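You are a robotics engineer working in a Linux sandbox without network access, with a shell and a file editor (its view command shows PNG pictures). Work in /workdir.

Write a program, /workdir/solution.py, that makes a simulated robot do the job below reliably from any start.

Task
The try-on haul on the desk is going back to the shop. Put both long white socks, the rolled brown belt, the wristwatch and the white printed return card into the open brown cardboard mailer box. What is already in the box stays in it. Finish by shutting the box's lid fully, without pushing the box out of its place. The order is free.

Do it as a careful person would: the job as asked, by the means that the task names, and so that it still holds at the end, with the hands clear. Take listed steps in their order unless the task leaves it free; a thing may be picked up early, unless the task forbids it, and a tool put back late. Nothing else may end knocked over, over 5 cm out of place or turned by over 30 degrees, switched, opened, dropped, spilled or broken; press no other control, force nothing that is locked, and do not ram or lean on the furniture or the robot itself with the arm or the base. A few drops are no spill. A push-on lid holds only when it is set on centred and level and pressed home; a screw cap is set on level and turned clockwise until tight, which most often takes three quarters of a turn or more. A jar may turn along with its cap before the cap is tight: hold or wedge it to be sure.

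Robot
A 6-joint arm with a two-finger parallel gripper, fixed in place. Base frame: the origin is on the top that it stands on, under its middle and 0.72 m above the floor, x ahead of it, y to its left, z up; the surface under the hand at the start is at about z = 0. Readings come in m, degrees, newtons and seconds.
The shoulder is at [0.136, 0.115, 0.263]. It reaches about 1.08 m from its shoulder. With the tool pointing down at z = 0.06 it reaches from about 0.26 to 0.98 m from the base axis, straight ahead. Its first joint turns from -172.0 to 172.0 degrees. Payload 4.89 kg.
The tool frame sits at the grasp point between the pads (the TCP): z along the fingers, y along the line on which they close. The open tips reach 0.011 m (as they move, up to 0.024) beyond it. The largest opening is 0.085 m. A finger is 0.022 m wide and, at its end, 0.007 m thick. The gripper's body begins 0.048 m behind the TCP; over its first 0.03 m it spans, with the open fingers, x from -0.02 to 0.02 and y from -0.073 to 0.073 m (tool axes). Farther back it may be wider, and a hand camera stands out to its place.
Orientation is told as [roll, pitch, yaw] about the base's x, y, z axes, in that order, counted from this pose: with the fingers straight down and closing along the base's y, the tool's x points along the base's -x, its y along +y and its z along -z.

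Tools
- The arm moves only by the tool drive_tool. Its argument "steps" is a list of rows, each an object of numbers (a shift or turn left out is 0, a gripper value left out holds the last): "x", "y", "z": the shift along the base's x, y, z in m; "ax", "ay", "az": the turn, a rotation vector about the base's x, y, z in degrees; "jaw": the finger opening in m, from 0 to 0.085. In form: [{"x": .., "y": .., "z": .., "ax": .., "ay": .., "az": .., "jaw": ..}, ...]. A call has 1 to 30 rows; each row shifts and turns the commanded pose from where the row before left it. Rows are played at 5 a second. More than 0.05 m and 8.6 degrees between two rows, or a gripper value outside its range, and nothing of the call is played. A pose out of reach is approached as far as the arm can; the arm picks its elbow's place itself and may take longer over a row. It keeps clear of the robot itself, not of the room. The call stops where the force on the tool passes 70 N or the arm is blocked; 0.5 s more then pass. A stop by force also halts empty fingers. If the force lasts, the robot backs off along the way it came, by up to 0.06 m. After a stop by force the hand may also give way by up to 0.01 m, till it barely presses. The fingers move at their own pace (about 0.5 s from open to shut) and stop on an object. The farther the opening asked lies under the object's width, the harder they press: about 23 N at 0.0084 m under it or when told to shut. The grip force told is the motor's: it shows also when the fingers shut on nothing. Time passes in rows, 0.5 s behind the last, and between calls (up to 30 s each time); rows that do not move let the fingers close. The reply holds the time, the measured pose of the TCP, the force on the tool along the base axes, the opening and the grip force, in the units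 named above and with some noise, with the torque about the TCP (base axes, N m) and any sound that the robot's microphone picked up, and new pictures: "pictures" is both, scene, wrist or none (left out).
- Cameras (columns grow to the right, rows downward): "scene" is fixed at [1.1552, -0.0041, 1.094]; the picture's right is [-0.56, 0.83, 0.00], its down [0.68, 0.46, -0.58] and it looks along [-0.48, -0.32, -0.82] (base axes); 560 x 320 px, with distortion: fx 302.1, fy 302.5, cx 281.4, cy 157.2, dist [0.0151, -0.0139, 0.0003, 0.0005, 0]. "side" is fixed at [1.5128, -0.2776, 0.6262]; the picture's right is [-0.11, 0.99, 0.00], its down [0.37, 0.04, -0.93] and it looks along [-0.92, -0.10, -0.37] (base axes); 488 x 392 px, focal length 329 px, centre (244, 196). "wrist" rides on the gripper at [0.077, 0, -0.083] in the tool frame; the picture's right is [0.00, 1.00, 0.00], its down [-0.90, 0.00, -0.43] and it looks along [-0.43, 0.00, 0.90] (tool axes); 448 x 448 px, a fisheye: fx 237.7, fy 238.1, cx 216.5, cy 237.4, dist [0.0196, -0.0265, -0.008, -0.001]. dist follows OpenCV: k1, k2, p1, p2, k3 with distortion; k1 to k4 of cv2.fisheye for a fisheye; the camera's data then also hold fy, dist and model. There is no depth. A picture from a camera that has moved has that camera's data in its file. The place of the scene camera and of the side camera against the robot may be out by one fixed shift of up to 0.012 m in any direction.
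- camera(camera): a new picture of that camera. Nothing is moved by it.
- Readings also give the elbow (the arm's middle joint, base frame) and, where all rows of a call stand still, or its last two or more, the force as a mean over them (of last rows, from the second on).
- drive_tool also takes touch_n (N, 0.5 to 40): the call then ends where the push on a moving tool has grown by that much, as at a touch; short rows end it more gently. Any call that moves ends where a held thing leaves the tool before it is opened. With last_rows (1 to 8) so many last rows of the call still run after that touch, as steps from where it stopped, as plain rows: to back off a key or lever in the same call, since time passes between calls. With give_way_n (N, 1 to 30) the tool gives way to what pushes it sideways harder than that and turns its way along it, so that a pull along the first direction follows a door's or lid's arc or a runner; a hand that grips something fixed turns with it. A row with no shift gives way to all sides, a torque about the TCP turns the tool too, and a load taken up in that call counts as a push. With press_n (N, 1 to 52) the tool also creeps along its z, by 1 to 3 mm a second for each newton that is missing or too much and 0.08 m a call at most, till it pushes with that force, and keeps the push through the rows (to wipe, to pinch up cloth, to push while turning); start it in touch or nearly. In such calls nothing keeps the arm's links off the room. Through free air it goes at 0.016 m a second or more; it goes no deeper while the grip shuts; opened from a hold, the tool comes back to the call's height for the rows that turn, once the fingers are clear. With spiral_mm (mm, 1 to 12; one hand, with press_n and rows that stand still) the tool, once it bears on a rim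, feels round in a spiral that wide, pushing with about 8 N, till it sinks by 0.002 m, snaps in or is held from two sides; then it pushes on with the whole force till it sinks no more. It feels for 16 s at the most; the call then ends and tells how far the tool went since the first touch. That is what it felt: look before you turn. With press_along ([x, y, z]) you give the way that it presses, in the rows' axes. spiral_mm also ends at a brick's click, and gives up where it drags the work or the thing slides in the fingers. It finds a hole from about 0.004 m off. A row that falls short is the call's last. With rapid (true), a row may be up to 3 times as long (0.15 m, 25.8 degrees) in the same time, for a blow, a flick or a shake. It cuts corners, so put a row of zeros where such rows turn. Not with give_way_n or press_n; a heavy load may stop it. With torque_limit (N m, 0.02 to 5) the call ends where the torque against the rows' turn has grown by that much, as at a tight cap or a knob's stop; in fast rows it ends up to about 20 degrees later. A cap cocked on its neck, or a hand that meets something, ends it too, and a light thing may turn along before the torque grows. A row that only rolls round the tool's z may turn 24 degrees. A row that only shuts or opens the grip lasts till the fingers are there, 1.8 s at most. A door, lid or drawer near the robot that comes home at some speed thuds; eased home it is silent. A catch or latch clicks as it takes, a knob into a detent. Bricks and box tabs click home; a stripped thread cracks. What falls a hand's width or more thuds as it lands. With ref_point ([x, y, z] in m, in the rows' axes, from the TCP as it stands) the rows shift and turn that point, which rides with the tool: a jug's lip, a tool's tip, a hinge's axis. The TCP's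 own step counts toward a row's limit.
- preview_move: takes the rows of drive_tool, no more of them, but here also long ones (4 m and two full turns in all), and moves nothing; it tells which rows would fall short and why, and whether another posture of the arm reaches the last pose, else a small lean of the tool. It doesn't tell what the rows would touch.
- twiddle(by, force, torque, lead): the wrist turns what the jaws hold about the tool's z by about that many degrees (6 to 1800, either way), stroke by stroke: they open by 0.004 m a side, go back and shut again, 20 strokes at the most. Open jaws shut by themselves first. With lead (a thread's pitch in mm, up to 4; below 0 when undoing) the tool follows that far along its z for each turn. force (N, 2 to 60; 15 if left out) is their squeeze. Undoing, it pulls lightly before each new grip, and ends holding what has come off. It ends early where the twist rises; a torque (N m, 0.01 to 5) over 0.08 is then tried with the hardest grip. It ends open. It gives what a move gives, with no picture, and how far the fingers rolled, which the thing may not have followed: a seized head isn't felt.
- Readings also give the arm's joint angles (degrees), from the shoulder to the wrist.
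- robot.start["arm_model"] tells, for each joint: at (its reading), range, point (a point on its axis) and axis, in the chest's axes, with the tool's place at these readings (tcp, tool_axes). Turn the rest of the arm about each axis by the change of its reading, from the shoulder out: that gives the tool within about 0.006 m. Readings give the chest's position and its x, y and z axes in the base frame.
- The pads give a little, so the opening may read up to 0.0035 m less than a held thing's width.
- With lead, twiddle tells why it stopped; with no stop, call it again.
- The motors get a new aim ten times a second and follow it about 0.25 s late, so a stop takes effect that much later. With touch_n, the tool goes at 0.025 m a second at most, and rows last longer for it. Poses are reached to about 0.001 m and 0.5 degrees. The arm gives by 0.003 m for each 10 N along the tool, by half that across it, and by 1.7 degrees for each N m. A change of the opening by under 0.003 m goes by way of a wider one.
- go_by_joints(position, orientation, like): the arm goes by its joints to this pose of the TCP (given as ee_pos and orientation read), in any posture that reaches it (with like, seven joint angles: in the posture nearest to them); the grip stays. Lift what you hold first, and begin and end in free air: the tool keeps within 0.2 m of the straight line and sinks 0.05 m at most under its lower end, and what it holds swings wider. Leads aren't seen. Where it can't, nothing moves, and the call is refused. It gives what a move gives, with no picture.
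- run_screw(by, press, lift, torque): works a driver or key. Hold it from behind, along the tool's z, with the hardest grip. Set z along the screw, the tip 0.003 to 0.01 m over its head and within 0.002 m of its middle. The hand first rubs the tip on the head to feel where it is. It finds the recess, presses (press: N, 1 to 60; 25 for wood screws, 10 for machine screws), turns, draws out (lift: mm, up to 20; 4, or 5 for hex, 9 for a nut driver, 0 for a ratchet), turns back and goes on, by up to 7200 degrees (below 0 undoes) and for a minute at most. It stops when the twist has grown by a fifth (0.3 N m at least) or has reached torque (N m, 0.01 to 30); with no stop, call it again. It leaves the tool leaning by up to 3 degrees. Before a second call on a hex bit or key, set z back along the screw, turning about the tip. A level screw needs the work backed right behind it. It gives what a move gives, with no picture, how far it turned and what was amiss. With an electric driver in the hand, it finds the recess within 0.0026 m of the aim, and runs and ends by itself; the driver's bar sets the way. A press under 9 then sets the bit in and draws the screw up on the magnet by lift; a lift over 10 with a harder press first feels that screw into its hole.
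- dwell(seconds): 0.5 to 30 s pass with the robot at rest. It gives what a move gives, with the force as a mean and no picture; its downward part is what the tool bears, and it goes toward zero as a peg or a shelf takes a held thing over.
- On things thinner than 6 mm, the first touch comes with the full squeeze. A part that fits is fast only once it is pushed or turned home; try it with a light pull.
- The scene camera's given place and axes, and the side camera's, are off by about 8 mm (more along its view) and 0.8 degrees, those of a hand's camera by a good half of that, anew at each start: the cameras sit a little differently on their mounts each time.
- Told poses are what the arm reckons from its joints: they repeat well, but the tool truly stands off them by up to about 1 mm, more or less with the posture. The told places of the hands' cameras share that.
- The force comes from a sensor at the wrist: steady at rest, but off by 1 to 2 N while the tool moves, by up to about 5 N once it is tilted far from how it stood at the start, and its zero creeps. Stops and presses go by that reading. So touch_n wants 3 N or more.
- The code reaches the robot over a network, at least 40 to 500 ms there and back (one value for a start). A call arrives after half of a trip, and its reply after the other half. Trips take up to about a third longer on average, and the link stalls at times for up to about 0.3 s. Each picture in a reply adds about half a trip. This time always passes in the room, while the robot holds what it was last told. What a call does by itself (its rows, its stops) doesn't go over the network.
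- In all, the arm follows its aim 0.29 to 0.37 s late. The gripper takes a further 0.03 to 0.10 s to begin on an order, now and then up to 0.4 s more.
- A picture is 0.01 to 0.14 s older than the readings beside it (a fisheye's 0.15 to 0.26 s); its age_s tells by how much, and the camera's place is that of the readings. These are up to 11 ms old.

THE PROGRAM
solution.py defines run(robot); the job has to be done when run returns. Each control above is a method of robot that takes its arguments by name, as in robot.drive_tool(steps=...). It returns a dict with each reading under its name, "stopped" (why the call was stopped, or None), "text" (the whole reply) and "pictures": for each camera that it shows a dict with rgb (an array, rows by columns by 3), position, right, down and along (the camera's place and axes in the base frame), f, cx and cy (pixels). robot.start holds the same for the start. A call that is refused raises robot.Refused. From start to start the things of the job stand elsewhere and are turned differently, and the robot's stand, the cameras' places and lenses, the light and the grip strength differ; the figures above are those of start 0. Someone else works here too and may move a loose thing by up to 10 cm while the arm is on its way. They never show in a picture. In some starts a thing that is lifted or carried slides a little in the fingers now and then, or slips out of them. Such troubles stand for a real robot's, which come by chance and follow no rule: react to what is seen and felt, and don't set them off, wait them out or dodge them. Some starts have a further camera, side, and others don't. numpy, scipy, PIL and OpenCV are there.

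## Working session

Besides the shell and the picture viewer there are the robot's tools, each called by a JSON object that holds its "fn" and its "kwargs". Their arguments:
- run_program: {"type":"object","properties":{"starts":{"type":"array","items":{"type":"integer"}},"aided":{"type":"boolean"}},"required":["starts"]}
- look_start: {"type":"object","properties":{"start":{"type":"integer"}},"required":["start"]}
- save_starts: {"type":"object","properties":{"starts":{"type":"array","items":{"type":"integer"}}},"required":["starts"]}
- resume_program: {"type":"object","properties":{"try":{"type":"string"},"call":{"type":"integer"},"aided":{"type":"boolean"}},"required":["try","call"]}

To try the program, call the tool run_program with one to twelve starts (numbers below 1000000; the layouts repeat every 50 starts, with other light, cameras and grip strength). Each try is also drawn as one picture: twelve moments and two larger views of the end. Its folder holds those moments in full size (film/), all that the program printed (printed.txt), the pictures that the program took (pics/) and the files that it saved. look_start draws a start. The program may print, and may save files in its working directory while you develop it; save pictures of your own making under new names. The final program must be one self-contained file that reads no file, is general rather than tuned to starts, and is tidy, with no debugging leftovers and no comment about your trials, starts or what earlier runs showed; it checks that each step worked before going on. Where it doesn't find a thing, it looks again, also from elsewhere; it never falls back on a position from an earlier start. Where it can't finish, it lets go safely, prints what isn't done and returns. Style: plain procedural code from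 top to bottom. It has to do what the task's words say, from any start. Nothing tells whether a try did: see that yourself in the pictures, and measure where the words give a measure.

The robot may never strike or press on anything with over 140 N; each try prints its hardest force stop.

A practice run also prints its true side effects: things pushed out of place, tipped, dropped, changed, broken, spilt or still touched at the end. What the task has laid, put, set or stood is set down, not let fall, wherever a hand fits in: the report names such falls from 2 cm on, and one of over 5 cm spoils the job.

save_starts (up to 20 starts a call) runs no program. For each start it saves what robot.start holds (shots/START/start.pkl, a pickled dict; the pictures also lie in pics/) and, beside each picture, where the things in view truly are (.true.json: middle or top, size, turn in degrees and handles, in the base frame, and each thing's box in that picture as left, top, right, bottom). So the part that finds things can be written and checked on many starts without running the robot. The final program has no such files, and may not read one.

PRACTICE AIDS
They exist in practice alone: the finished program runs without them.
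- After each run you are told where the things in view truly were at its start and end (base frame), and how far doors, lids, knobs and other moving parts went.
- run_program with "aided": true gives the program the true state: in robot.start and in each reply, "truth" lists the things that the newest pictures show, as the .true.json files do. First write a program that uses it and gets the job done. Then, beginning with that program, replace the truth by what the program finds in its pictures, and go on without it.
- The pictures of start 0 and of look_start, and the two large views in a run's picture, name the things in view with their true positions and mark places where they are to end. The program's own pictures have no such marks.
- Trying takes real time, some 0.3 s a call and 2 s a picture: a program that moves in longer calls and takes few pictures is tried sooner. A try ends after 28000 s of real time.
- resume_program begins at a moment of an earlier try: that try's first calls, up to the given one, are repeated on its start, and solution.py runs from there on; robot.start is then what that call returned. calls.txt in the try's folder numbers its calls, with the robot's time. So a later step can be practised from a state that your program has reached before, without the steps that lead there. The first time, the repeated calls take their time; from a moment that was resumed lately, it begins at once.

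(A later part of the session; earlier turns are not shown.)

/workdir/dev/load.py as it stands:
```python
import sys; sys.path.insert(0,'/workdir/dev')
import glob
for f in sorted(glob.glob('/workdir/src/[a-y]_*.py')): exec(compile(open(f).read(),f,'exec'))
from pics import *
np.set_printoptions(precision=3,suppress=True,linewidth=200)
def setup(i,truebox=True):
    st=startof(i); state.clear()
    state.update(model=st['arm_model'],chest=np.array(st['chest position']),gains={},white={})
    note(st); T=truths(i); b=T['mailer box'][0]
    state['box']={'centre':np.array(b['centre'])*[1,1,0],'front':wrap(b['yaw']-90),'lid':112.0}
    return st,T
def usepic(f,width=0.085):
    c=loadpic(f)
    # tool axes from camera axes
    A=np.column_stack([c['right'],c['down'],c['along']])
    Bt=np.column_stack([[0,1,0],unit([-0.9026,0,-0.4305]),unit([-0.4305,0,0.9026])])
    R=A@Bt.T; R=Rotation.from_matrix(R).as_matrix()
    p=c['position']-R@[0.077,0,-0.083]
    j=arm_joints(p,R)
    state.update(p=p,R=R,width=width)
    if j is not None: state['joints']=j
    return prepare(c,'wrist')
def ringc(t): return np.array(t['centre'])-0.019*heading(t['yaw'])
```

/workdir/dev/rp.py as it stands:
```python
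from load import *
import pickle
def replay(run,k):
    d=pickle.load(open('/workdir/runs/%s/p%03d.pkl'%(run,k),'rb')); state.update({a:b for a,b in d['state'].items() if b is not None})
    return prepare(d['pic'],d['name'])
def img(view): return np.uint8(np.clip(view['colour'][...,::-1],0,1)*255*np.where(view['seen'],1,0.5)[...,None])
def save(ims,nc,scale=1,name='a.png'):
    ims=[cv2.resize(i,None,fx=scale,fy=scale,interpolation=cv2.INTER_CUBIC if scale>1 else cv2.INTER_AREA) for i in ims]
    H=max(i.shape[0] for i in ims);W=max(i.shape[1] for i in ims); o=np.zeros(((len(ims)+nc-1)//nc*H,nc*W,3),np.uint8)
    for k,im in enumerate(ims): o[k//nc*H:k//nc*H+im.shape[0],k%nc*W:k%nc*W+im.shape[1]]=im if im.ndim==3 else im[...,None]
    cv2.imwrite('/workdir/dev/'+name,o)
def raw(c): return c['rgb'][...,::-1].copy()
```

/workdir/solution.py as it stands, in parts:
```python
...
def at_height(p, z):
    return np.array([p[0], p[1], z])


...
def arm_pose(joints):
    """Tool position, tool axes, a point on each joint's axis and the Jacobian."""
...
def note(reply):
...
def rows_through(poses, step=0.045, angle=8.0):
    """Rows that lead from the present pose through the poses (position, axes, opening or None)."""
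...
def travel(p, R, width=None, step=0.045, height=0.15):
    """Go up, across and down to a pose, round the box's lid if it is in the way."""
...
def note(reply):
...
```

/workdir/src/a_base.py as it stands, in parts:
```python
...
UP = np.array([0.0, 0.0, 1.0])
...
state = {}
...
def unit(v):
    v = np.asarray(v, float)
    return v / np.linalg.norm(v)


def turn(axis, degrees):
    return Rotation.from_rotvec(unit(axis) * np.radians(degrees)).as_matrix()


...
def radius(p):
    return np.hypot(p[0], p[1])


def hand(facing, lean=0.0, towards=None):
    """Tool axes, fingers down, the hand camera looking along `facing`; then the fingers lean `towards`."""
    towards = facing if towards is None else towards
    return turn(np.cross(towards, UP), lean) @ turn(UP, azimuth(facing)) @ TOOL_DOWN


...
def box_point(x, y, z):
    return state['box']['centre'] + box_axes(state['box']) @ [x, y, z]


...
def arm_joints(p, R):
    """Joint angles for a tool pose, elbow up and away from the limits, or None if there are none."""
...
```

{"fn": "run_program", "kwargs": {"starts": [0,2,5,7]}}

```text
start 0: the program ran to its end; ended at 274 s after 133 calls; force stops 0; side effects: none; picture: runs/012_start0/film.png
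truly, at the start (base frame, m): white sock middle [0.461, -0.327, 0.008], its own corners (two of the hem, then the upper outer ends) [[0.605, -0.194, 0.01], [0.39, -0.296, 0.009], [0.366, -0.502, 0.01], [0.428, -0.502, 0.011]], the middle of its top edge [0.487, -0.316, 0.006], 100% lying open; mailer box middle [0.83, -0.4, 0.048], turned 180.0 degrees; white sock middle [0.29, -0.29, 0.01], its own corners (two of the hem, then the upper outer ends) [[0.43, -0.164, 0.01], [0.215, -0.266, 0.009], [0.235, -0.363, 0.032], [0.278, -0.399, 0.026]], the middle of its top edge [0.312, -0.286, 0.006], 96% lying open; rolled belt middle [0.635, 0.021, 0.019], turned -90.0 degrees; wristwatch middle [0.522, -0.02, 0.014], turned 163.0 degrees; return card middle [0.46, -0.555, 0.0], its own corners [[0.521, -0.514, 0.0], [0.394, -0.521, 0.0], [0.398, -0.596, 0.0], [0.525, -0.59, 0.0]], 100% lying open; mailer lid middle [0.83, -0.639, 0.276], turned to 112.0 degrees (shut 0.0, open 112.0)
truly, at the end (base frame, m): white sock middle [0.825, -0.516, 0.038], its own corners (two of the hem, then the upper outer ends) [[0.912, -0.548, 0.043], [0.758, -0.447, 0.034], [0.912, -0.539, 0.013], [0.878, -0.556, 0.007]], the middle of its top edge [0.757, -0.533, 0.047], 48% lying open; mailer box middle [0.83, -0.4, 0.048], turned -180.0 degrees; white sock middle [0.823, -0.384, 0.033], its own corners (two of the hem, then the upper outer ends) [[0.906, -0.378, 0.037], [0.765, -0.325, 0.022], [0.906, -0.417, 0.022], [0.901, -0.461, 0.033]], the middle of its top edge [0.747, -0.406, 0.041], 60% lying open; rolled belt middle [0.745, -0.291, 0.035], turned -161.0 degrees; wristwatch middle [0.897, -0.308, 0.03], turned -41.0 degrees; return card middle [0.949, -0.417, 0.03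], its own corners [[0.894, -0.462, 0.051], [1.011, -0.448, 0.004], [1.004, -0.372, 0.009], [0.886, -0.387, 0.056]], 100% lying open; mailer lid middle [0.83, -0.378, 0.092], turned to -0.0 degrees (shut 0.0, open 112.0); tape measure middle [0.67, -0.26, 0.037], turned -180.0 degrees
truly, parts that move: mailer lid turns from 0 (shut) to 112 (open) degrees: 112 at the start, -0 to 112 on the way, -0 at the end; parcel scale tare button slides from 0 (shut) to 2 (open) mm: -0 at the start, -0 to -0 on the way, -0 at the end
white 0.014223999999999999
white 0.018
not seen card
gap 0.0029

start 2: the program ran to its end; ended at 374 s after 185 calls; force stops 0; side effects: none; picture: runs/012_start2/film.png
truly, at the start (base frame, m): white sock middle [0.327, 0.512, 0.008], its own corners (two of the hem, then the upper outer ends) [[0.194, 0.655, 0.01], [0.296, 0.44, 0.009], [0.502, 0.416, 0.01], [0.502, 0.478, 0.011]], the middle of its top edge [0.316, 0.537, 0.006], 100% lying open; mailer box middle [0.4, 0.88, 0.048], turned -90.0 degrees; white sock middle [0.29, 0.34, 0.01], its own corners (two of the hem, then the upper outer ends) [[0.164, 0.48, 0.01], [0.266, 0.265, 0.009], [0.363, 0.285, 0.032], [0.399, 0.328, 0.026]], the middle of its top edge [0.286, 0.362, 0.006], 96% lying open; rolled belt middle [0.112, 0.786, 0.019], turned -123.0 degrees; wristwatch middle [0.097, 0.57, 0.014], turned 94.0 degrees; return card middle [0.555, 0.51, 0.0], its own corners [[0.514, 0.571, 0.0], [0.52, 0.444, 0.0], [0.596, 0.448, 0.0], [0.59, 0.575, 0.0]], 100% lying open; mailer lid middle [0.639, 0.88, 0.276], turned to 112.0 degrees (shut 0.0, open 112.0)
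truly, at the end (base frame, m): white sock middle [0.506, 0.853, 0.041], its own corners (two of the hem, then the upper outer ends) [[0.532, 0.947, 0.037], [0.444, 0.791, 0.03], [0.532, 0.939, 0.009], [0.554, 0.905, 0.007]], the middle of its top edge [0.525, 0.784, 0.054], 49% lying open; mailer box middle [0.4, 0.88, 0.048], turned -90.0 degrees; white sock middle [0.397, 0.866, 0.033], its own corners (two of the hem, then the upper outer ends) [[0.403, 0.955, 0.039], [0.337, 0.799, 0.024], [0.417, 0.962, 0.023], [0.44, 0.931, 0.024]], the middle of its top edge [0.419, 0.795, 0.043], 57% lying open; rolled belt middle [0.293, 0.815, 0.036], turned 80.0 degrees; wristwatch middle [0.313, 0.921, 0.034], turned 104.0 degrees; return card middle [0.411, 0.975, 0.036], its own corners [[0.45, 0.917, 0.062], [0.448, 1.033, 0.01], [0.372, 1.033, 0.011], [0.374, 0.917, 0.063]], 96% lying open; mailer lid middle [0.378, 0.88, 0.092], turned to -0.0 degrees (shut 0.0, open 112.0)
truly, parts that move: mailer lid turns from 0 (shut) to 112 (open) degrees: 112 at the start, -0 to 112 on the way, -0 at the end; parcel scale tare button slides from 0 (shut) to 2 (open) mm: -0 at the start, -0 to -0 on the way, -0 at the end
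white 0.015023999999999997
white 0.019871999999999997
the belt: a finger came down on something
the belt: a finger came down on something
the belt: a finger came down on something
the watch: it is no longer where it was
not seen card
gap 0.0030000000000000027

start 5: the program ran to its end; ended at 375 s after 167 calls; force stops 0; side effects: none; picture: runs/012_start5/film.png
truly, at the start (base frame, m): white sock middle [0.411, -0.327, 0.008], its own corners (two of the hem, then the upper outer ends) [[0.555, -0.194, 0.01], [0.34, -0.296, 0.009], [0.316, -0.502, 0.01], [0.378, -0.502, 0.011]], the middle of its top edge [0.437, -0.316, 0.006], 100% lying open; mailer box middle [0.78, -0.4, 0.048], turned 180.0 degrees; white sock middle [0.24, -0.29, 0.01], its own corners (two of the hem, then the upper outer ends) [[0.38, -0.164, 0.01], [0.165, -0.266, 0.009], [0.185, -0.363, 0.032], [0.228, -0.399, 0.026]], the middle of its top edge [0.262, -0.286, 0.006], 96% lying open; rolled belt middle [0.524, 0.002, 0.019], turned 68.0 degrees; wristwatch middle [0.334, 0.044, 0.014], turned 60.0 degrees; return card middle [0.41, -0.555, 0.0], its own corners [[0.471, -0.514, 0.0], [0.344, -0.521, 0.0], [0.348, -0.596, 0.0], [0.475, -0.59, 0.0]], 100% lying open; mailer lid middle [0.78, -0.639, 0.276], turned to 112.0 degrees (shut 0.0, open 112.0)
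truly, at the end (base frame, m): white sock middle [0.775, -0.511, 0.039], its own corners (two of the hem, then the upper outer ends) [[0.86, -0.535, 0.049], [0.711, -0.446, 0.031], [0.85, -0.526, 0.007], [0.829, -0.559, 0.006]], the middle of its top edge [0.702, -0.53, 0.048], 49% lying open; mailer box middle [0.78, -0.4, 0.048], turned 180.0 degrees; white sock middle [0.774, -0.38, 0.033], its own corners (two of the hem, then the upper outer ends) [[0.834, -0.397, 0.045], [0.73, -0.315, 0.024], [0.852, -0.409, 0.022], [0.857, -0.453, 0.03]], the middle of its top edge [0.686, -0.4, 0.031], 58% lying open; rolled belt middle [0.69, -0.298, 0.039], turned -158.0 degrees; wristwatch middle [0.841, -0.301, 0.03], turned -91.0 degrees; return card middle [0.885, -0.405, 0.036], its own corners [[0.825, -0.437, 0.063], [0.942, -0.448, 0.016], [0.946, -0.372, 0.01], [0.828, -0.362, 0.055]], 100% lying open; mailer lid middle [0.78, -0.378, 0.092], turned to -0.0 degrees (shut 0.0, open 112.0)
truly, parts that move: mailer lid turns from 0 (shut) to 112 (open) degrees: 112 at the start, -0 to 112 on the way, -0 at the end; wide desk drawer slides from 0 (shut) to 328 (open) mm: 0 at the start, 0 to 0 on the way, 0 at the end; parcel scale tare button slides from 0 (shut) to 2 (open) mm: -0 at the start, -0 to -0 on the way, -0 at the end
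white 0.013711999999999998
white 0.017071999999999997
the belt: stopped in row 11: the held thing left the tool; the commanded pose is now the measured one
not seen card
gap 0.002799999999999997

start 7: the program ran to its end; ended at 320 s after 149 calls; force stops 0; side effects: none; picture: runs/012_start7/film.png
truly, at the start (base frame, m): white sock middle [0.327, 0.412, 0.008], its own corners (two of the hem, then the upper outer ends) [[0.194, 0.555, 0.01], [0.296, 0.34, 0.009], [0.502, 0.316, 0.01], [0.502, 0.378, 0.011]], the middle of its top edge [0.316, 0.437, 0.006], 100% lying open; mailer box middle [0.4, 0.78, 0.048], turned -90.0 degrees; white sock middle [0.29, 0.24, 0.01], its own corners (two of the hem, then the upper outer ends) [[0.164, 0.38, 0.01], [0.266, 0.165, 0.009], [0.363, 0.185, 0.032], [0.399, 0.228, 0.026]], the middle of its top edge [0.286, 0.262, 0.006], 96% lying open; rolled belt middle [0.115, 0.874, 0.019], turned 35.0 degrees; wristwatch middle [-0.037, 0.23, 0.014], turned 92.0 degrees; return card middle [0.555, 0.41, 0.0], its own corners [[0.514, 0.471, 0.0], [0.52, 0.344, 0.0], [0.596, 0.348, 0.0], [0.59, 0.475, 0.0]], 100% lying open; mailer lid middle [0.639, 0.78, 0.276], turned to 112.0 degrees (shut 0.0, open 112.0)
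truly, at the end (base frame, m): white sock middle [0.509, 0.779, 0.039], its own corners (two of the hem, then the upper outer ends) [[0.526, 0.862, 0.053], [0.445, 0.722, 0.03], [0.529, 0.861, 0.007], [0.557, 0.835, 0.007]], the middle of its top edge [0.529, 0.703, 0.048], 51% lying open; mailer box middle [0.4, 0.78, 0.048], turned -90.0 degrees; white sock middle [0.382, 0.777, 0.033], its own corners (two of the hem, then the upper outer ends) [[0.382, 0.856, 0.039], [0.316, 0.724, 0.023], [0.439, 0.866, 0.025], [0.469, 0.851, 0.042]], the middle of its top edge [0.398, 0.694, 0.041], 60% lying open; rolled belt middle [0.29, 0.728, 0.039], turned 101.0 degrees; wristwatch middle [-0.037, 0.23, 0.014], turned 92.0 degrees; return card middle [0.555, 0.41, 0.0], its own corners [[0.514, 0.471, 0.0], [0.52, 0.344, 0.0], [0.596, 0.348, 0.0], [0.59, 0.475, 0.0]], 100% lying open; mailer lid middle [0.378, 0.78, 0.092], turned to -0.0 degrees (shut 0.0, open 112.0)
truly, parts that move: mailer lid turns from 0 (shut) to 112 (open) degrees: 112 at the start, -0 to 112 on the way, -0 at the end; wide desk drawer slides from 0 (shut) to 328 (open) mm: 0 at the start, 0 to 0 on the way, 0 at the end; parcel scale tare button slides from 0 (shut) to 2 (open) mm: -0 at the start, -0 to -0 on the way, -0 at the end
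white 0.014143999999999999
white 0.018992
while looking for the watch: the arm fell short of its aim
failed watch
the card: the arm fell short of its aim
the card: the arm fell short of its aim
the card: the arm fell short of its aim
the card: the arm fell short of its aim
the card: the arm fell short of its aim
the card: the arm fell short of its aim
failed card
gap 0.002600000000000005
```

```bash
cd /workdir; cut -c1-200 runs/012_start7/log.txt | awk '/belt/{f=1} f' | tail -n +20 | head -90
```

```text
#55 124.1 [-0.02   0.     0.261] tilt 0 F [-0.1, 0.5, -0.8] w 0.0851 ['travel:271', 'view_of:713'] 
#56 125.3 [-0.02   0.     0.261] tilt 0 F [0.1, 0.7, -0.4] w 0.0851 ['look:376', 'view_of:714'] 
  pic 13 wrist white 235
    box 0.71 [0.399 0.783] 180.0 113.75
    belt [(array([-0.071,  0.108]), 0.057, 25)]
    watch [(array([0.355, 0.214]), 0.554, -52)]
    watch []
#58 130.7 [-0.4    0.287  0.33 ] tilt 0 F [0.5, 0.9, -0.3] w 0.0851 ['travel:271', 'view_of:713'] 
#59 134.2 [-0.08  0.36  0.32] tilt 0 F [0.2, -0.2, -0.4] w 0.0851 ['travel:271', 'view_of:713'] 
#60 135.3 [-0.08  0.36  0.32] tilt 0 F [0.3, 0.1, -0.2] w 0.0851 ['look:376', 'view_of:714'] 
  pic 14 wrist white 225
    watch [(array([0.359, 0.222]), 0.611, -80)]
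#62 140.2 [-0.42  -0.08   0.321] tilt 0 F [0.0, 0.5, 0.2] w 0.0851 ['travel:271', 'view_of:713'] 
#63 141.4 [-0.42  -0.08   0.321] tilt 0 F [0.0, 0.1, 0.1] w 0.0851 ['look:376', 'view_of:714'] 
  pic 15 wrist white 189
    watch [(array([-0.204, -0.387]), 0.441, -136)]
#65 145.6 [-0.242 -0.334  0.146] tilt 24 F [0.6, 1.5, -0.3] w 0.0851 ['travel:271', 'view_of:713'] 
#66 146.8 [-0.242 -0.334  0.146] tilt 24 F [0.2, 1.7, -0.1] w 0.0851 ['look:376', 'view_of:714'] 
  pic 16 wrist white 142
    watch [(array([-0.201, -0.367]), 0.319, -93)]
#68 152.8 [-0.68  0.1   0.32] tilt 0 F [0.3, 0.4, -0.2] w 0.0851 ['travel:271', 'view_of:713'] 
#69 154.0 [-0.68  0.1   0.32] tilt 0 F [0.9, 0.5, -0.1] w 0.0851 ['look:376', 'view_of:714'] 
  pic 17 wrist white 203
    watch []
#71 161.9 [0.037 0.289 0.315] tilt 22 F [0.6, 0.7, 0.1] w 0.0851 ['travel:271', 'view_of:713'] 
#72 163.3 [0.07  0.366 0.292] tilt 24 F [0.6, 0.8, -0.2] w 0.0851 ['travel:271', 'view_of:713'] 
#73 164.5 [0.07  0.366 0.292] tilt 24 F [0.4, 0.7, -0.4] w 0.0851 ['look:376', 'view_of:714'] 
  pic 18 wrist white 233
    watch [(array([0.332, 0.221]), 0.612, -141)]
#75 168.0 [0.239 0.235 0.129] tilt 36 F [0.1, 1.1, -0.4] w 0.0851 ['travel:271', 'view_of:713'] 
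#76 169.2 [0.239 0.235 0.129] tilt 36 F [0.5, 1.5, 0.0] w 0.0851 ['look:376', 'view_of:714'] 
  pic 19 wrist white 211
    watch [(array([0.329, 0.221]), 0.512, -146)]
    card [(array([-0.369, -0.157]), 1.481, 3)]
#78 176.6 [-0.369 -0.157  0.159] tilt 0 F [0.2, 0.6, -0.2] w 0.0851 ['travel:271', 'view_of:713'] 
#79 177.8 [-0.369 -0.156  0.159] tilt 0 F [0.3, 0.5, -0.5] w 0.0851 ['look:376', 'view_of:714'] 
  pic 20 wrist white 192
    card [(array([-0.37 , -0.156]), 1.485, 3)]
#81 182.9 [-0.403  0.275  0.318] tilt 0 F [0.6, 0.7, -0.3] w 0.0851 ['travel:271', 'view_of:713'] 
#82 184.3 [-0.403  0.275  0.318] tilt 0 F [0.7, 0.6, -0.1] w 0.0851 ['set_fingers:230', 'let_go:1211'] 
#83 185.6 [-0.403  0.275  0.318] tilt 0 F [0.9, 0.7, -0.4] w 0.0851 ['let_go:1212', 'pack:1244'] 
#84 187.6 [-0.404  0.275  0.161] tilt 0 F [0.5, 0.5, 0.0] w 0.0851 ['travel:271', 'view_of:713'] 
#85 188.8 [-0.404  0.275  0.161] tilt 0 F [0.4, 0.3, 0.0] w 0.0851 ['look:376', 'view_of:714'] 
  pic 21 wrist white 260
    card []
#87 193.8 [-0.37  -0.156  0.16 ] tilt 1 F [-0.1, 0.4, -0.1] w 0.0851 ['travel:271', 'view_of:713'] 
#88 195.0 [-0.37  -0.156  0.16 ] tilt 0 F [0.2, 0.1, -0.7] w 0.0851 ['look:376', 'view_of:714'] 
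  pic 22 wrist white 190
    card [(array([-0.37 , -0.157]), 1.485, 3)]
#90 200.1 [-0.405  0.275  0.318] tilt 0 F [0.6, 0.7, -0.1] w 0.0851 ['travel:271', 'view_of:713'] 
#91 201.5 [-0.404  0.275  0.318] tilt 0 F [0.5, 0.6, -0.4] w 0.0851 ['set_fingers:230', 'let_go:1211'] 
#92 202.7 [-0.404  0.275  0.318] tilt 0 F [0.5, 0.5, -0.4] w 0.0851 ['let_go:1212', 'pack:1244'] 
#93 204.7 [-0.405  0.276  0.16 ] tilt 0 F [0.5, 0.6, 0.3] w 0.0851 ['travel:271', 'view_of:713'] 
#94 205.9 [-0.405  0.276  0.16 ] tilt 0 F [0.6, 0.6, 0.1] w 0.0851 ['look:376', 'view_of:714'] 
  pic 23 wrist white 255
    card []
#96 211.0 [-0.37  -0.157  0.16 ] tilt 0 F [0.1, 0.5, -0.2] w 0.0851 ['travel:271', 'view_of:713'] 
#97 212.1 [-0.37  -0.157  0.16 ] tilt 0 F [0.2, 0.6, -0.2] w 0.0851 ['look:376', 'view_of:714'] 
  pic 24 wrist white 212
    card [(array([-0.371, -0.156]), 1.484, 3)]
#99 217.2 [-0.405  0.275  0.318] tilt 0 F [0.4, 0.6, -0.5] w 0.0851 ['travel:271', 'view_of:713'] 
#100 218.6 [-0.404  0.275  0.318] tilt 0 F [0.8, 0.6, -0.6] w 0.0851 ['set_fingers:230', 'let_go:1211'] 
#101 219.8 [-0.404  0.275  0.318] tilt 0 F [0.7, 0.5, -0.6] w 0.0851 ['let_go:1212', 'pack:1244'] 
#102 221.8 [-0.405  0.275  0.16 ] tilt 0 F [0.5, 0.2, 0.1] w 0.0851 ['travel:271', 'view_of:713'] 
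#103 223.0 [-0.405  0.276  0.16 ] tilt 0 F [0.7, 0.5, 0.0] w 0.0851 ['look:376', 'view_of:714'] 
  pic 25 wrist white 242
    card []
#105 228.3 [-0.37  -0.156  0.16 ] tilt 0 F [-0.1, 0.7, -0.3] w 0.0851 ['travel:271', 'view_of:713'] 
#106 229.5 [-0.37  -0.156  0.16 ] tilt 0 F [-0.2, 0.4, -0.5] w 0.0851 ['look:376', 'view_of:714'] 
  pic 26 wrist white 192
    card [(array([-0.371, -0.156]), 1.485, 3)]
#108 234.8 [-0.403  0.274  0.318] tilt 0 F [1.1, 0.6, -0.1] w 0.0851 ['travel:271', 'view_of:713'] 
#109 236.3 [-0.403  0.274  0.318] tilt 0 F [1.1, 0.9, -0.2] w 0.0851 ['set_fingers:230', 'let_go:1211'] 
#110 237.5 [-0.403  0.274  0.318] tilt 0 F [0.9, 0.8, -0.5] w 0.0851 ['let_go:1212', 'pack:1244'] 
#111 239.5 [-0.404  0.274  0.16 ] tilt 0 F [0.3, 0.4, -0.3] w 0.0851 ['travel:271', 'view_of:713'] 
#112 240.7 [-0.403  0.274  0.16 ] tilt 0 F [0.5, 0.8, -0.1] w 0.0851 ['look:376', 'view_of:714'] 
  pic 27 wrist white 260
    card []
#114 245.8 [-0.371 -0.156  0.159] tilt 0 F [-0.4, 0.5, -0.1] w 0.0851 ['travel:271', 'view_of:713'] 
#115 246.9 [-0.371 -0.156  0.159] tilt 0 F [-0.2, 0.4, -0.4] w 0.0851 ['look:376', 'view_of:714'] 
  pic 28 wrist white 185
    card [(array([-0.371, -0.157]), 1.485, 3)]
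#117 252.0 [-0.404  0.274  0.318] tilt 0 F [0.5, 0.8, -0.4] w 0.0851 ['travel:271', 'view_of:713'] 
#118 253.5 [-0.404  0.274  0.318] tilt 0 F [0.7, 0.7, -0.3] w 0.0851 ['set_fingers:230', 'let_go:1211'] 
#119 254.7 [-0.404  0.274  0.318] tilt 0 F [0.6, 0.7, -0.4] w 0.0851 ['let_go:1212', 'pack:1244'] 
#120 256.7 [-0.404  0.274  0.16 ] tilt 0 F [0.6, 0.4, 0.3] w 0.0851 ['travel:271', 'view_of:713'] 
#121 257.9 [-0.404  0.274  0.16 ] tilt 0 F [0.4, 0.4, 0.0] w 0.0851 ['look:376', 'view_of:714'] 
  pic 29 wrist white 237
    card []
#123 262.9 [-0.371 -0.157  0.16 ] tilt 1 F [0.0, 0.6, -0.2] w 0.0851 ['travel:271', 'view_of:713'] 
```

View /workdir/runs/012_start0/film.png

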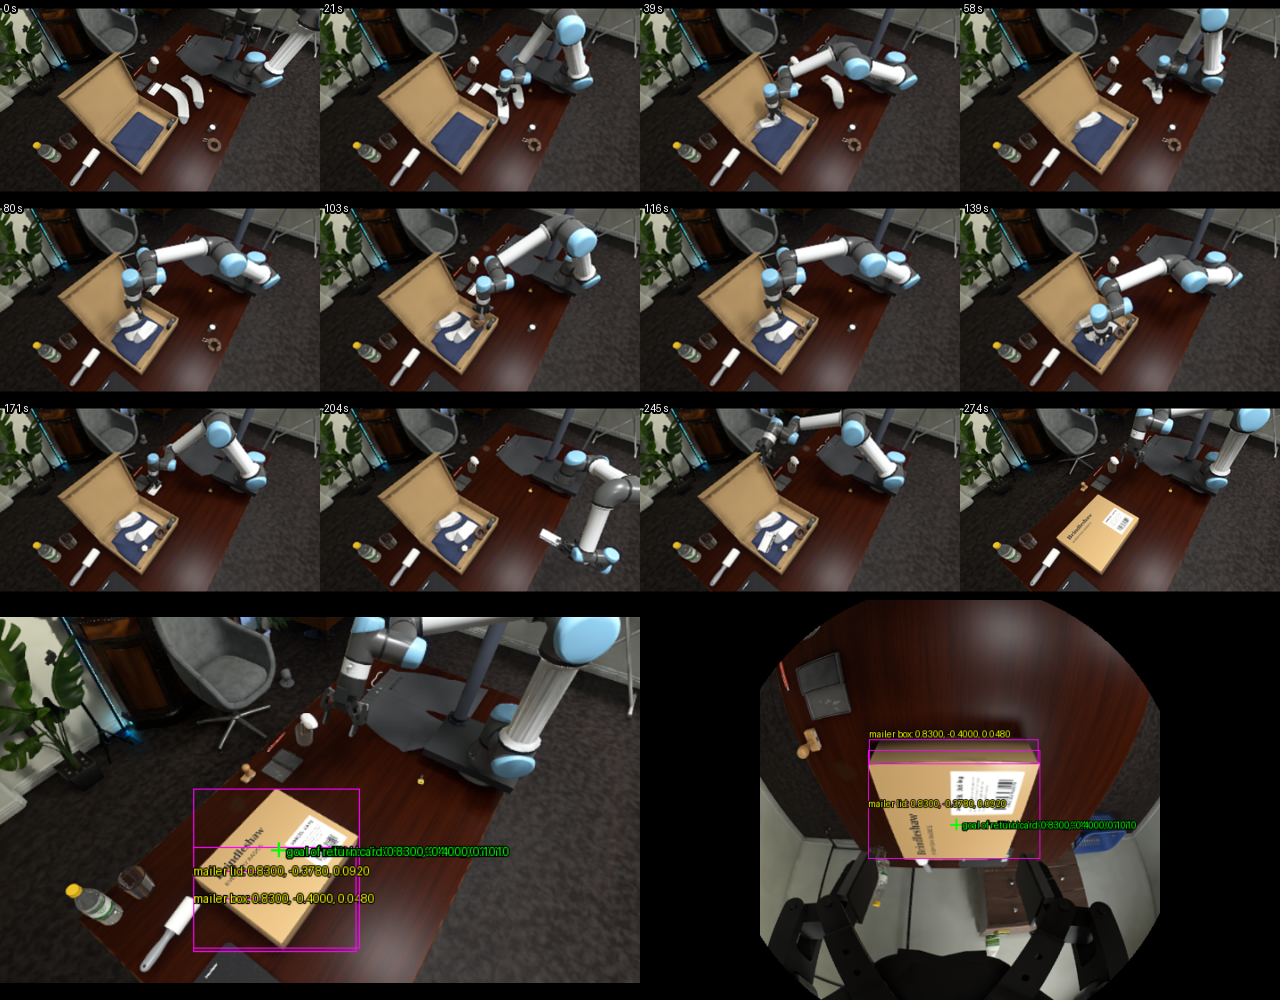

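```bash
cd /workdir/dev && cat > t.py <<'E'
from rp import *
c=replay('012_start7',21); print(state['p'],state['joints'], state['R'].round(2))
c=replay('012_start7',20)
sp=box_point(-0.42,0.3,0); print(sp,radius(sp))
out=unit(sp)
for sw in (0,40,-40,100,-100,140,-140):
    R=hand(turn(UP,sw)@out); j=arm_joints(sp+0.32*UP,R); print(sw,j)
print(state['model'])
E
python3 t.py; cat ../runs/012_start7/calls.txt | sed -n 58,62p; ls ../runs/012_start7 | grep -v pkl
```

```text
[0.124 0.379 0.161] [  60.    -1.     0.   137.6  136.1   90.  -111.9] [[ 0.99 -0.14 -0.  ]
 [-0.14 -0.99 -0.01]
 [-0.    0.01 -1.  ]]
[0.099 0.363 0.   ] 0.37631762235268285
0 [ 62.304 -19.049   0.    124.279 105.225  89.995 -12.397]
40 [ 62.31  -19.052   0.    124.281 105.223  89.995 -52.391]
-40 [ 62.296 -19.051   0.    124.28  105.224  89.995  27.594]
100 [  62.31   -19.064    0.     124.288  105.219   89.995 -112.392]
-100 [ 62.287 -19.063   0.    124.288 105.219  89.995  87.586]
140 [  62.303  -19.071    0.     124.293  105.217   89.995 -152.399]
-140 [ 62.288 -19.07    0.    124.292 105.217  89.995 127.587]
{'at': [0.21, -17.3, 0.0, 74.86, 57.54, 89.99, 0.21], 'range': [[-170.0, 170.0], [-95.0, 112.0], [0.0, 0.0], [2.0, 164.0], [-66.0, 273.0], [-170.0, 170.0], [-175.0, 175.0]], 'point': [[0.06, 0.0, 0.0], [0.0595, 0.138, 0.0], [0.0595, 0.138, 0.0], [-0.0664, 0.0065, 0.4058], [0.2644, 0.0077, 0.6161], [0.2639, 0.1347, 0.6161], [0.3639, 0.1351, 0.5161]], 'axis': [[0.0, 0.0, 1.0], [-0.0037, 1.0, 0.0], [0.0, 0.0, 0.0], [-0.0037, 1.0, 0.0], [0.0037, -1.0, 0.0], [-1.0, -0.0037, 0.0002], [-0.0002, 0.0001, -1.0]], 'slides': [False, False, False, False, False, False, False], 'tcp': [0.3638, 0.1351, 0.374], 'tool_axes': [[-1.0, 0.0, 0.0002], [0.0, 1.0, 0.0001], [-0.0002, 0.0001, -1.0]]}
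58 130.7 s drive_tool
59 134.2 s drive_tool
60 135.3 s drive_tool
61 135.7 s camera
62 140.2 s drive_tool
calls.txt
film
film.png
log.txt
pics
printed.txt
solution.py
```

View /workdir/runs/012_start7/film.png

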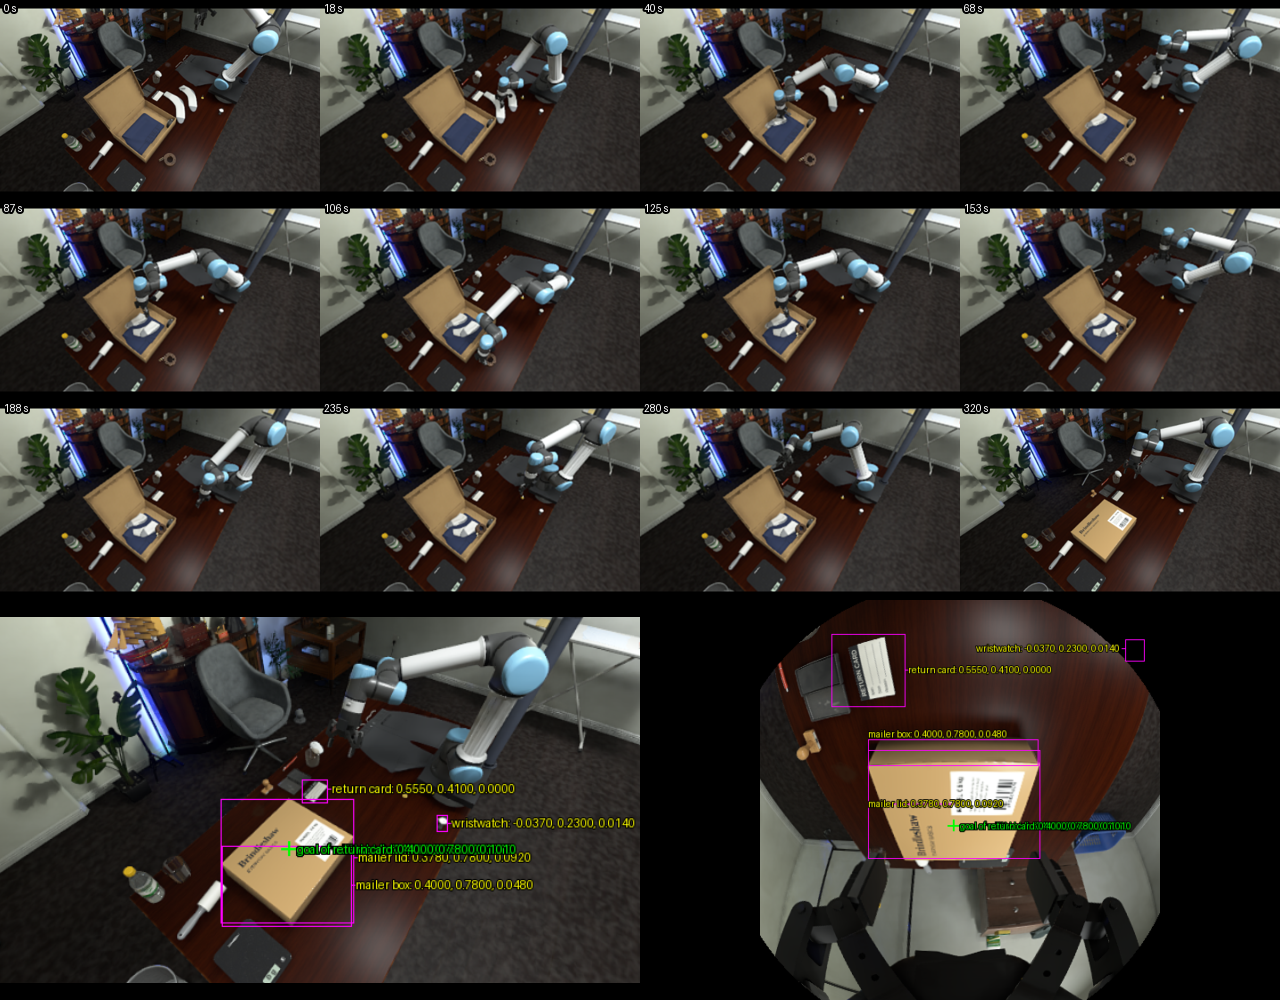

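```bash
cd /workdir && cat src/[a-g]*.py > solution.py && cat >> solution.py <<'E'

def run(robot):
    import pickle
    state.update({'robot': robot, 'model': robot.start['arm_model'], 'chest': np.array(robot.start['chest position']),
                  'gains': {}, 'white': {}, 'taken from': None})
    note(robot.start)
    state['box']={'centre':np.array([0.4,0.78,0]),'front':180.,'lid':112.}
    p0=np.array([0.14,0.52,0.3])
    travel(p0,hand(p0))
    out=unit(at_height(p0,0))
    res=[]
    f=open('prev.txt','w')
    for r,z,lean in ((0.376,0.32,0),(0.376,0.16,0),(0.3,0.16,0),(0.3,0.02,0),(0.26,0.02,0),(0.23,0.02,0),(0.23,0.02,-16),(0.23,0.02,-32),(0.29,0.16,-24),(0.23,0.17,-24)):
        for sw in (0,60,120,-60,-120):
            R=hand(turn(UP,sw)@out,lean,out); p=r*out+z*UP
            rows=rows_through([(state['p'],R,None),(p,R,None)],0.03,30)
            rep=robot.preview_move(steps=rows)
            j=arm_joints(p,R)
            print(r,z,lean,sw,len(rows),None if j is None else j.round(),rep['text'][:330],file=f)
    print(list(rep.keys()))
    f.close()
E
```

```text
(no output)
```

{"fn": "run_program", "kwargs": {"starts": [7], "aided": true}}

```text
start 7: the program ran to its end; ended at 20 s after 51 calls; force stops 0; side effects: none; picture: runs/013_start7/film.png
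truly, at the start (base frame, m): white sock middle [0.327, 0.412, 0.008], its own corners (two of the hem, then the upper outer ends) [[0.194, 0.555, 0.01], [0.296, 0.34, 0.009], [0.502, 0.316, 0.01], [0.502, 0.378, 0.011]], the middle of its top edge [0.316, 0.437, 0.006], 100% lying open; mailer box middle [0.4, 0.78, 0.048], turned -90.0 degrees; white sock middle [0.29, 0.24, 0.01], its own corners (two of the hem, then the upper outer ends) [[0.164, 0.38, 0.01], [0.266, 0.165, 0.009], [0.363, 0.185, 0.032], [0.399, 0.228, 0.026]], the middle of its top edge [0.286, 0.262, 0.006], 96% lying open; rolled belt middle [0.115, 0.874, 0.019], turned 35.0 degrees; wristwatch middle [-0.037, 0.23, 0.014], turned 92.0 degrees; return card middle [0.555, 0.41, 0.0], its own corners [[0.514, 0.471, 0.0], [0.52, 0.344, 0.0], [0.596, 0.348, 0.0], [0.59, 0.475, 0.0]], 100% lying open; mailer lid middle [0.639, 0.78, 0.276], turned to 112.0 degrees (shut 0.0, open 112.0)
truly, at the end (base frame, m): white sock middle [0.327, 0.412, 0.008], its own corners (two of the hem, then the upper outer ends) [[0.194, 0.555, 0.01], [0.296, 0.34, 0.009], [0.502, 0.316, 0.01], [0.502, 0.378, 0.011]], the middle of its top edge [0.316, 0.437, 0.006], 100% lying open; mailer box middle [0.4, 0.78, 0.048], turned -90.0 degrees; white sock middle [0.29, 0.24, 0.01], its own corners (two of the hem, then the upper outer ends) [[0.164, 0.38, 0.01], [0.266, 0.165, 0.009], [0.363, 0.185, 0.032], [0.399, 0.228, 0.026]], the middle of its top edge [0.286, 0.262, 0.006], 96% lying open; rolled belt middle [0.115, 0.874, 0.019], turned 35.0 degrees; wristwatch middle [-0.037, 0.23, 0.014], turned 92.0 degrees; return card middle [0.555, 0.41, 0.0], its own corners [[0.514, 0.471, 0.0], [0.52, 0.344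, 0.0], [0.596, 0.348, 0.0], [0.59, 0.475, 0.0]], 100% lying open; mailer lid middle [0.639, 0.78, 0.276], turned to 112.0 degrees (shut 0.0, open 112.0); tape measure middle [0.26, 0.62, 0.037], turned -90.0 degrees; wide desk drawer middle [0.084, 0.345, -0.106], slid to 0.0 (shut 0.0, open 0.328)
truly, parts that move: mailer lid turns from 0 (shut) to 112 (open) degrees: 112 at the start, 112 to 112 on the way, 112 at the end; wide desk drawer slides from 0 (shut) to 328 (open) mm: 0 at the start, 0 to 0 on the way, 0 at the end
['stopped', 'text', 'every row is in reach', 'truth', 'pictures']
```

```bash
cd /workdir && cut -c1-330 runs/013_start7/prev.txt | sed 's/every row is in reach: //'
```

```text
0.376 0.32 0 0 7 [ 63. -19.   0. 124. 105.  90. -12.] would fall short: row 7 (row 7: the arm would meet the robot's body; short by 0.018 m and 0.0 degrees; no clear posture reaches the last pose from here; it does with the tool turned by [-4.0, -14.0, 0.0] degrees about the base axes)
0.376 0.32 0 60 9 [ 63. -19.   0. 124. 105.  90. -72.] would fall short: row 9 (row 9: the arm would meet the robot's body; short by 0.018 m and 0.0 degrees; no clear posture reaches the last pose from here; it does with the tool turned by [-11.0, -11.0, 0.0] degrees about the base axes)
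0.376 0.32 0 120 11 [  63.  -19.    0.  124.  105.   90. -132.] would fall short: row 11 (row 11: the arm would meet the robot's body; short by 0.018 m and 0.0 degrees; no clear posture reaches the last pose from here; it does with the tool turned by [14.0, 4.0, 0.0] degrees about the base axes)
0.376 0.32 0 -60 8 [ 63. -19.   0. 124. 105.  90.  48.] would fall short: row 8 (row 8: the arm would meet the robot's body; short by 0.018 m and 0.0 degrees; no clear posture reaches the last pose from here; it does with the tool turned by [-14.0, -4.0, 0.0] degrees about the base axes)
0.376 0.32 0 -120 10 [ 63. -19.   0. 124. 105.  90. 108.] would fall short: row 10 (row 10: the arm would meet the robot's body; short by 0.019 m and 0.0 degrees; no clear posture reaches the last pose from here; it does with the tool turned by [-11.0, 11.0, 0.0] degrees about the base axes)
0.376 0.16 0 0 9 [ 63.  -4.   0. 141. 137.  90. -12.] every row is in reach
0.376 0.16 0 60 11 [ 63.  -4.   0. 141. 137.  90. -72.] every row is in reach
0.376 0.16 0 120 13 [  63.   -4.    0.  141.  137.   90. -132.] every row is in reach
0.376 0.16 0 -60 10 [ 63.  -4.   0. 141. 137.  90.  48.] every row is in reach
0.376 0.16 0 -120 12 [ 63.  -4.   0. 141. 137.  90. 108.] every row is in reach
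0.3 0.16 0 0 11 [ 59. -18.   0. 151. 133.  90. -16.] would fall short: row 11 (row 11: the arm would meet the robot's body; short by 0.017 m and 0.0 degrees; no clear posture reaches the last pose from here; it does with the tool turned by [-4.0, -14.0, 0.0] degrees about the base axes)
0.3 0.16 0 60 13 [ 59. -18.   0. 151. 133.  90. -76.] would fall short: row 13 (row 13: the arm would meet the robot's body; short by 0.017 m and 0.0 degrees; no clear posture reaches the last pose from here; it does with the tool turned by [0.0, -15.0, 0.0] degrees about the base axes)
0.3 0.16 0 120 15 [  59.  -18.    0.  151.  133.   90. -136.] would fall short: row 15 (row 15: the arm would meet the robot's body; short by 0.017 m and 0.0 degrees; no clear posture reaches the last pose from here; it does with the tool turned by [14.0, 4.0, 0.0] degrees about the base axes)
0.3 0.16 0 -60 12 [ 59. -18.   0. 151. 133.  90.  44.] would fall short: row 12 (row 12: the arm would meet the robot's body; short by 0.018 m and 0.0 degrees; no clear posture reaches the last pose from here; it does with the tool turned by [-14.0, -4.0, 0.0] degrees about the base axes)
0.3 0.16 0 -120 14 [ 59. -18.   0. 151. 133.  90. 104.] would fall short: row 14 (row 14: the arm would meet the robot's body; short by 0.02 m and 0.0 degrees; no clear posture reaches the last pose from here; it does with the tool turned by [-11.0, 11.0, 0.0] degrees about the base axes)
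0.3 0.02 0 0 14 [ 59.  23.   0. 158. 181.  90. -16.] every row is in reach
0.3 0.02 0 60 16 [ 59.  23.   0. 158. 181.  90. -76.] every row is in reach
0.3 0.02 0 120 18 [  59.   23.    0.  158.  181.   90. -136.] every row is in reach
0.3 0.02 0 -60 15 [ 59.  23.   0. 158. 181.  90.  44.] every row is in reach
0.3 0.02 0 -120 17 [ 59.  23.   0. 158. 181.  90. 104.] every row is in reach
0.26 0.02 0 0 15 None would fall short: row 14, 15 (row 14: the arm would meet the robot's body; short by 0.012 m and 0.0 degrees; another posture of the arm reaches the last pose)
0.26 0.02 0 60 17 None would fall short: row 16, 17 (row 16: the arm would meet the robot's body; short by 0.012 m and 0.0 degrees; another posture of the arm reaches the last pose)
0.26 0.02 0 120 19 None would fall short: row 18, 19 (row 18: the arm would meet the robot's body; short by 0.013 m and 0.0 degrees; another posture of the arm reaches the last pose)
0.26 0.02 0 -60 16 None would fall short: row 15, 16 (row 15: the arm would meet the robot's body; short by 0.013 m and 0.0 degrees; another posture of the arm reaches the last pose)
0.26 0.02 0 -120 18 None would fall short: row 17, 18 (row 17: the arm would meet the robot's body; short by 0.014 m and 0.0 degrees; another posture of the arm reaches the last pose)
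0.23 0.02 0 0 15 None would fall short: row 13, 14, 15 (row 13: the arm would meet the robot's body; short by 0.011 m and 0.0 degrees; another posture of the arm reaches the last pose)
0.23 0.02 0 60 17 None would fall short: row 15, 16, 17 (row 15: the arm would meet the robot's body; short by 0.011 m and 0.0 degrees; another posture of the arm reaches the last pose)
0.23 0.02 0 120 19 None would fall short: row 17, 18, 19 (row 17: the arm would meet the robot's body; short by 0.012 m and 0.0 degrees; another posture of the arm reaches the last pose)
0.23 0.02 0 -60 16 None would fall short: row 14, 15, 16 (row 14: the arm would meet the robot's body; short by 0.012 m and 0.0 degrees; another posture of the arm reaches the last pose)
0.23 0.02 0 -120 18 None would fall short: row 16, 17, 18 (row 16: the arm would meet the robot's body; short by 0.012 m and 0.0 degrees; another posture of the arm reaches the last pose)
0.23 0.02 -16 0 15 [ 59.  17.   0. 158. 160.  94. -16.] every row is in reach
0.23 0.02 -16 60 17 [ 59.  17.   0. 158. 160.  94. -76.] every row is in reach
0.23 0.02 -16 120 19 [  59.   17.    0.  158.  160.   94. -136.] every row is in reach
0.23 0.02 -16 -60 17 [ 59.  17.   0. 158. 160.  94.  44.] every row is in reach
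0.23 0.02 -16 -120 19 [ 59.  17.   0. 158. 160.  94. 104.] every row is in reach
0.23 0.02 -32 0 16 [ 62.  21.   0. 147. 136.  97. -11.] every row is in reach
0.23 0.02 -32 60 17 [ 62.  21.   0. 147. 136.  97. -71.] every row is in reach
0.23 0.02 -32 120 19 [  62.   21.    0.  147.  136.   97. -131.] every row is in reach
0.23 0.02 -32 -60 17 [ 62.  21.   0. 147. 136.  97.  49.] every row is in reach
0.23 0.02 -32 -120 19 [ 62.  21.   0. 147. 136.  97. 109.] every row is in reach
0.29 0.16 -24 0 11 [ 63.  -4.   0. 136. 109.  95. -11.] every row is in reach
0.29 0.16 -24 60 13 [ 63.  -4.   0. 136. 109.  95. -71.] every row is in reach
0.29 0.16 -24 120 15 [  63.   -4.    0.  136.  109.   95. -131.] every row is in reach
0.29 0.16 -24 -60 13 [ 63.  -4.   0. 136. 109.  95.  49.] every row is in reach
0.29 0.16 -24 -120 15 [ 63.  -4.   0. 136. 109.  95. 109.] every row is in reach
0.23 0.17 -24 0 13 [ 61. -15.   0. 143. 105.  96. -13.] every row is in reach
0.23 0.17 -24 60 15 [ 61. -15.   0. 143. 105.  96. -73.] every row is in reach
0.23 0.17 -24 120 17 [  61.  -15.    0.  143.  105.   96. -133.] every row is in reach
0.23 0.17 -24 -60 15 [ 61. -15.   0. 143. 105.  96.  47.] every row is in reach
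0.23 0.17 -24 -120 17 [ 61. -15.   0. 143. 105.  96. 107.] every row is in reach
```

```bash
cd /workdir && cat src/[a-g]*.py > solution.py && cat >> solution.py <<'E'

def run(robot):
    import re
    state.update({'robot': robot, 'model': robot.start['arm_model'], 'chest': np.array(robot.start['chest position']),
                  'gains': {}, 'white': {}, 'taken from': None})
    note(robot.start)
    f=open('prev.txt','w')
    print(state['joints'],state['chest'],state['model']['point'][:2],file=f)
    def test(path,label):
        j0=state['joints']; first=np.array(path[0],float)
        mid=j0.copy(); mid[1]=max(first[1],25); mid[3]=90; mid[4]=mid[1]+90
        mid2=mid.copy(); mid2[0]=first[0]
        js=[mid]+[mid+(mid2-mid)*k/5 for k in range(1,6)]+[(mid2+first)/2]+[np.array(j,float) for j in path]
        rows=rows_through([arm_pose(j)[:2]+(None,) for j in js],9,999)
        t=robot.preview_move(steps=rows)['text']
        m=re.search(r'row (\d+)',t)
        print(label, 'ok' if not m else (js[int(m.group(1))-1].round().tolist(), int(m.group(1)), t[t.index('(')+7:][:50]), file=f)
    for a in (-100,-70,-40,-10,20,40,55,70,85,100,115,130):
        test([[a,b,0,110,110+b,90,0] for b in np.arange(26,-42,-3)][:23],'j0=%d'%a)
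    for a in (-20,60):
      for b in (0,20,40):
        for lean in (-30,0,30):
          for sw in (0,90,180):
            test([[a,b,0,c,c+b+lean,90,sw-10] for c in np.arange(130,164,1.5)],'j0=%d j1=%d lean=%d sw=%d'%(a,b,lean,sw))
    f.close()
E
```

```text
(no output)
```

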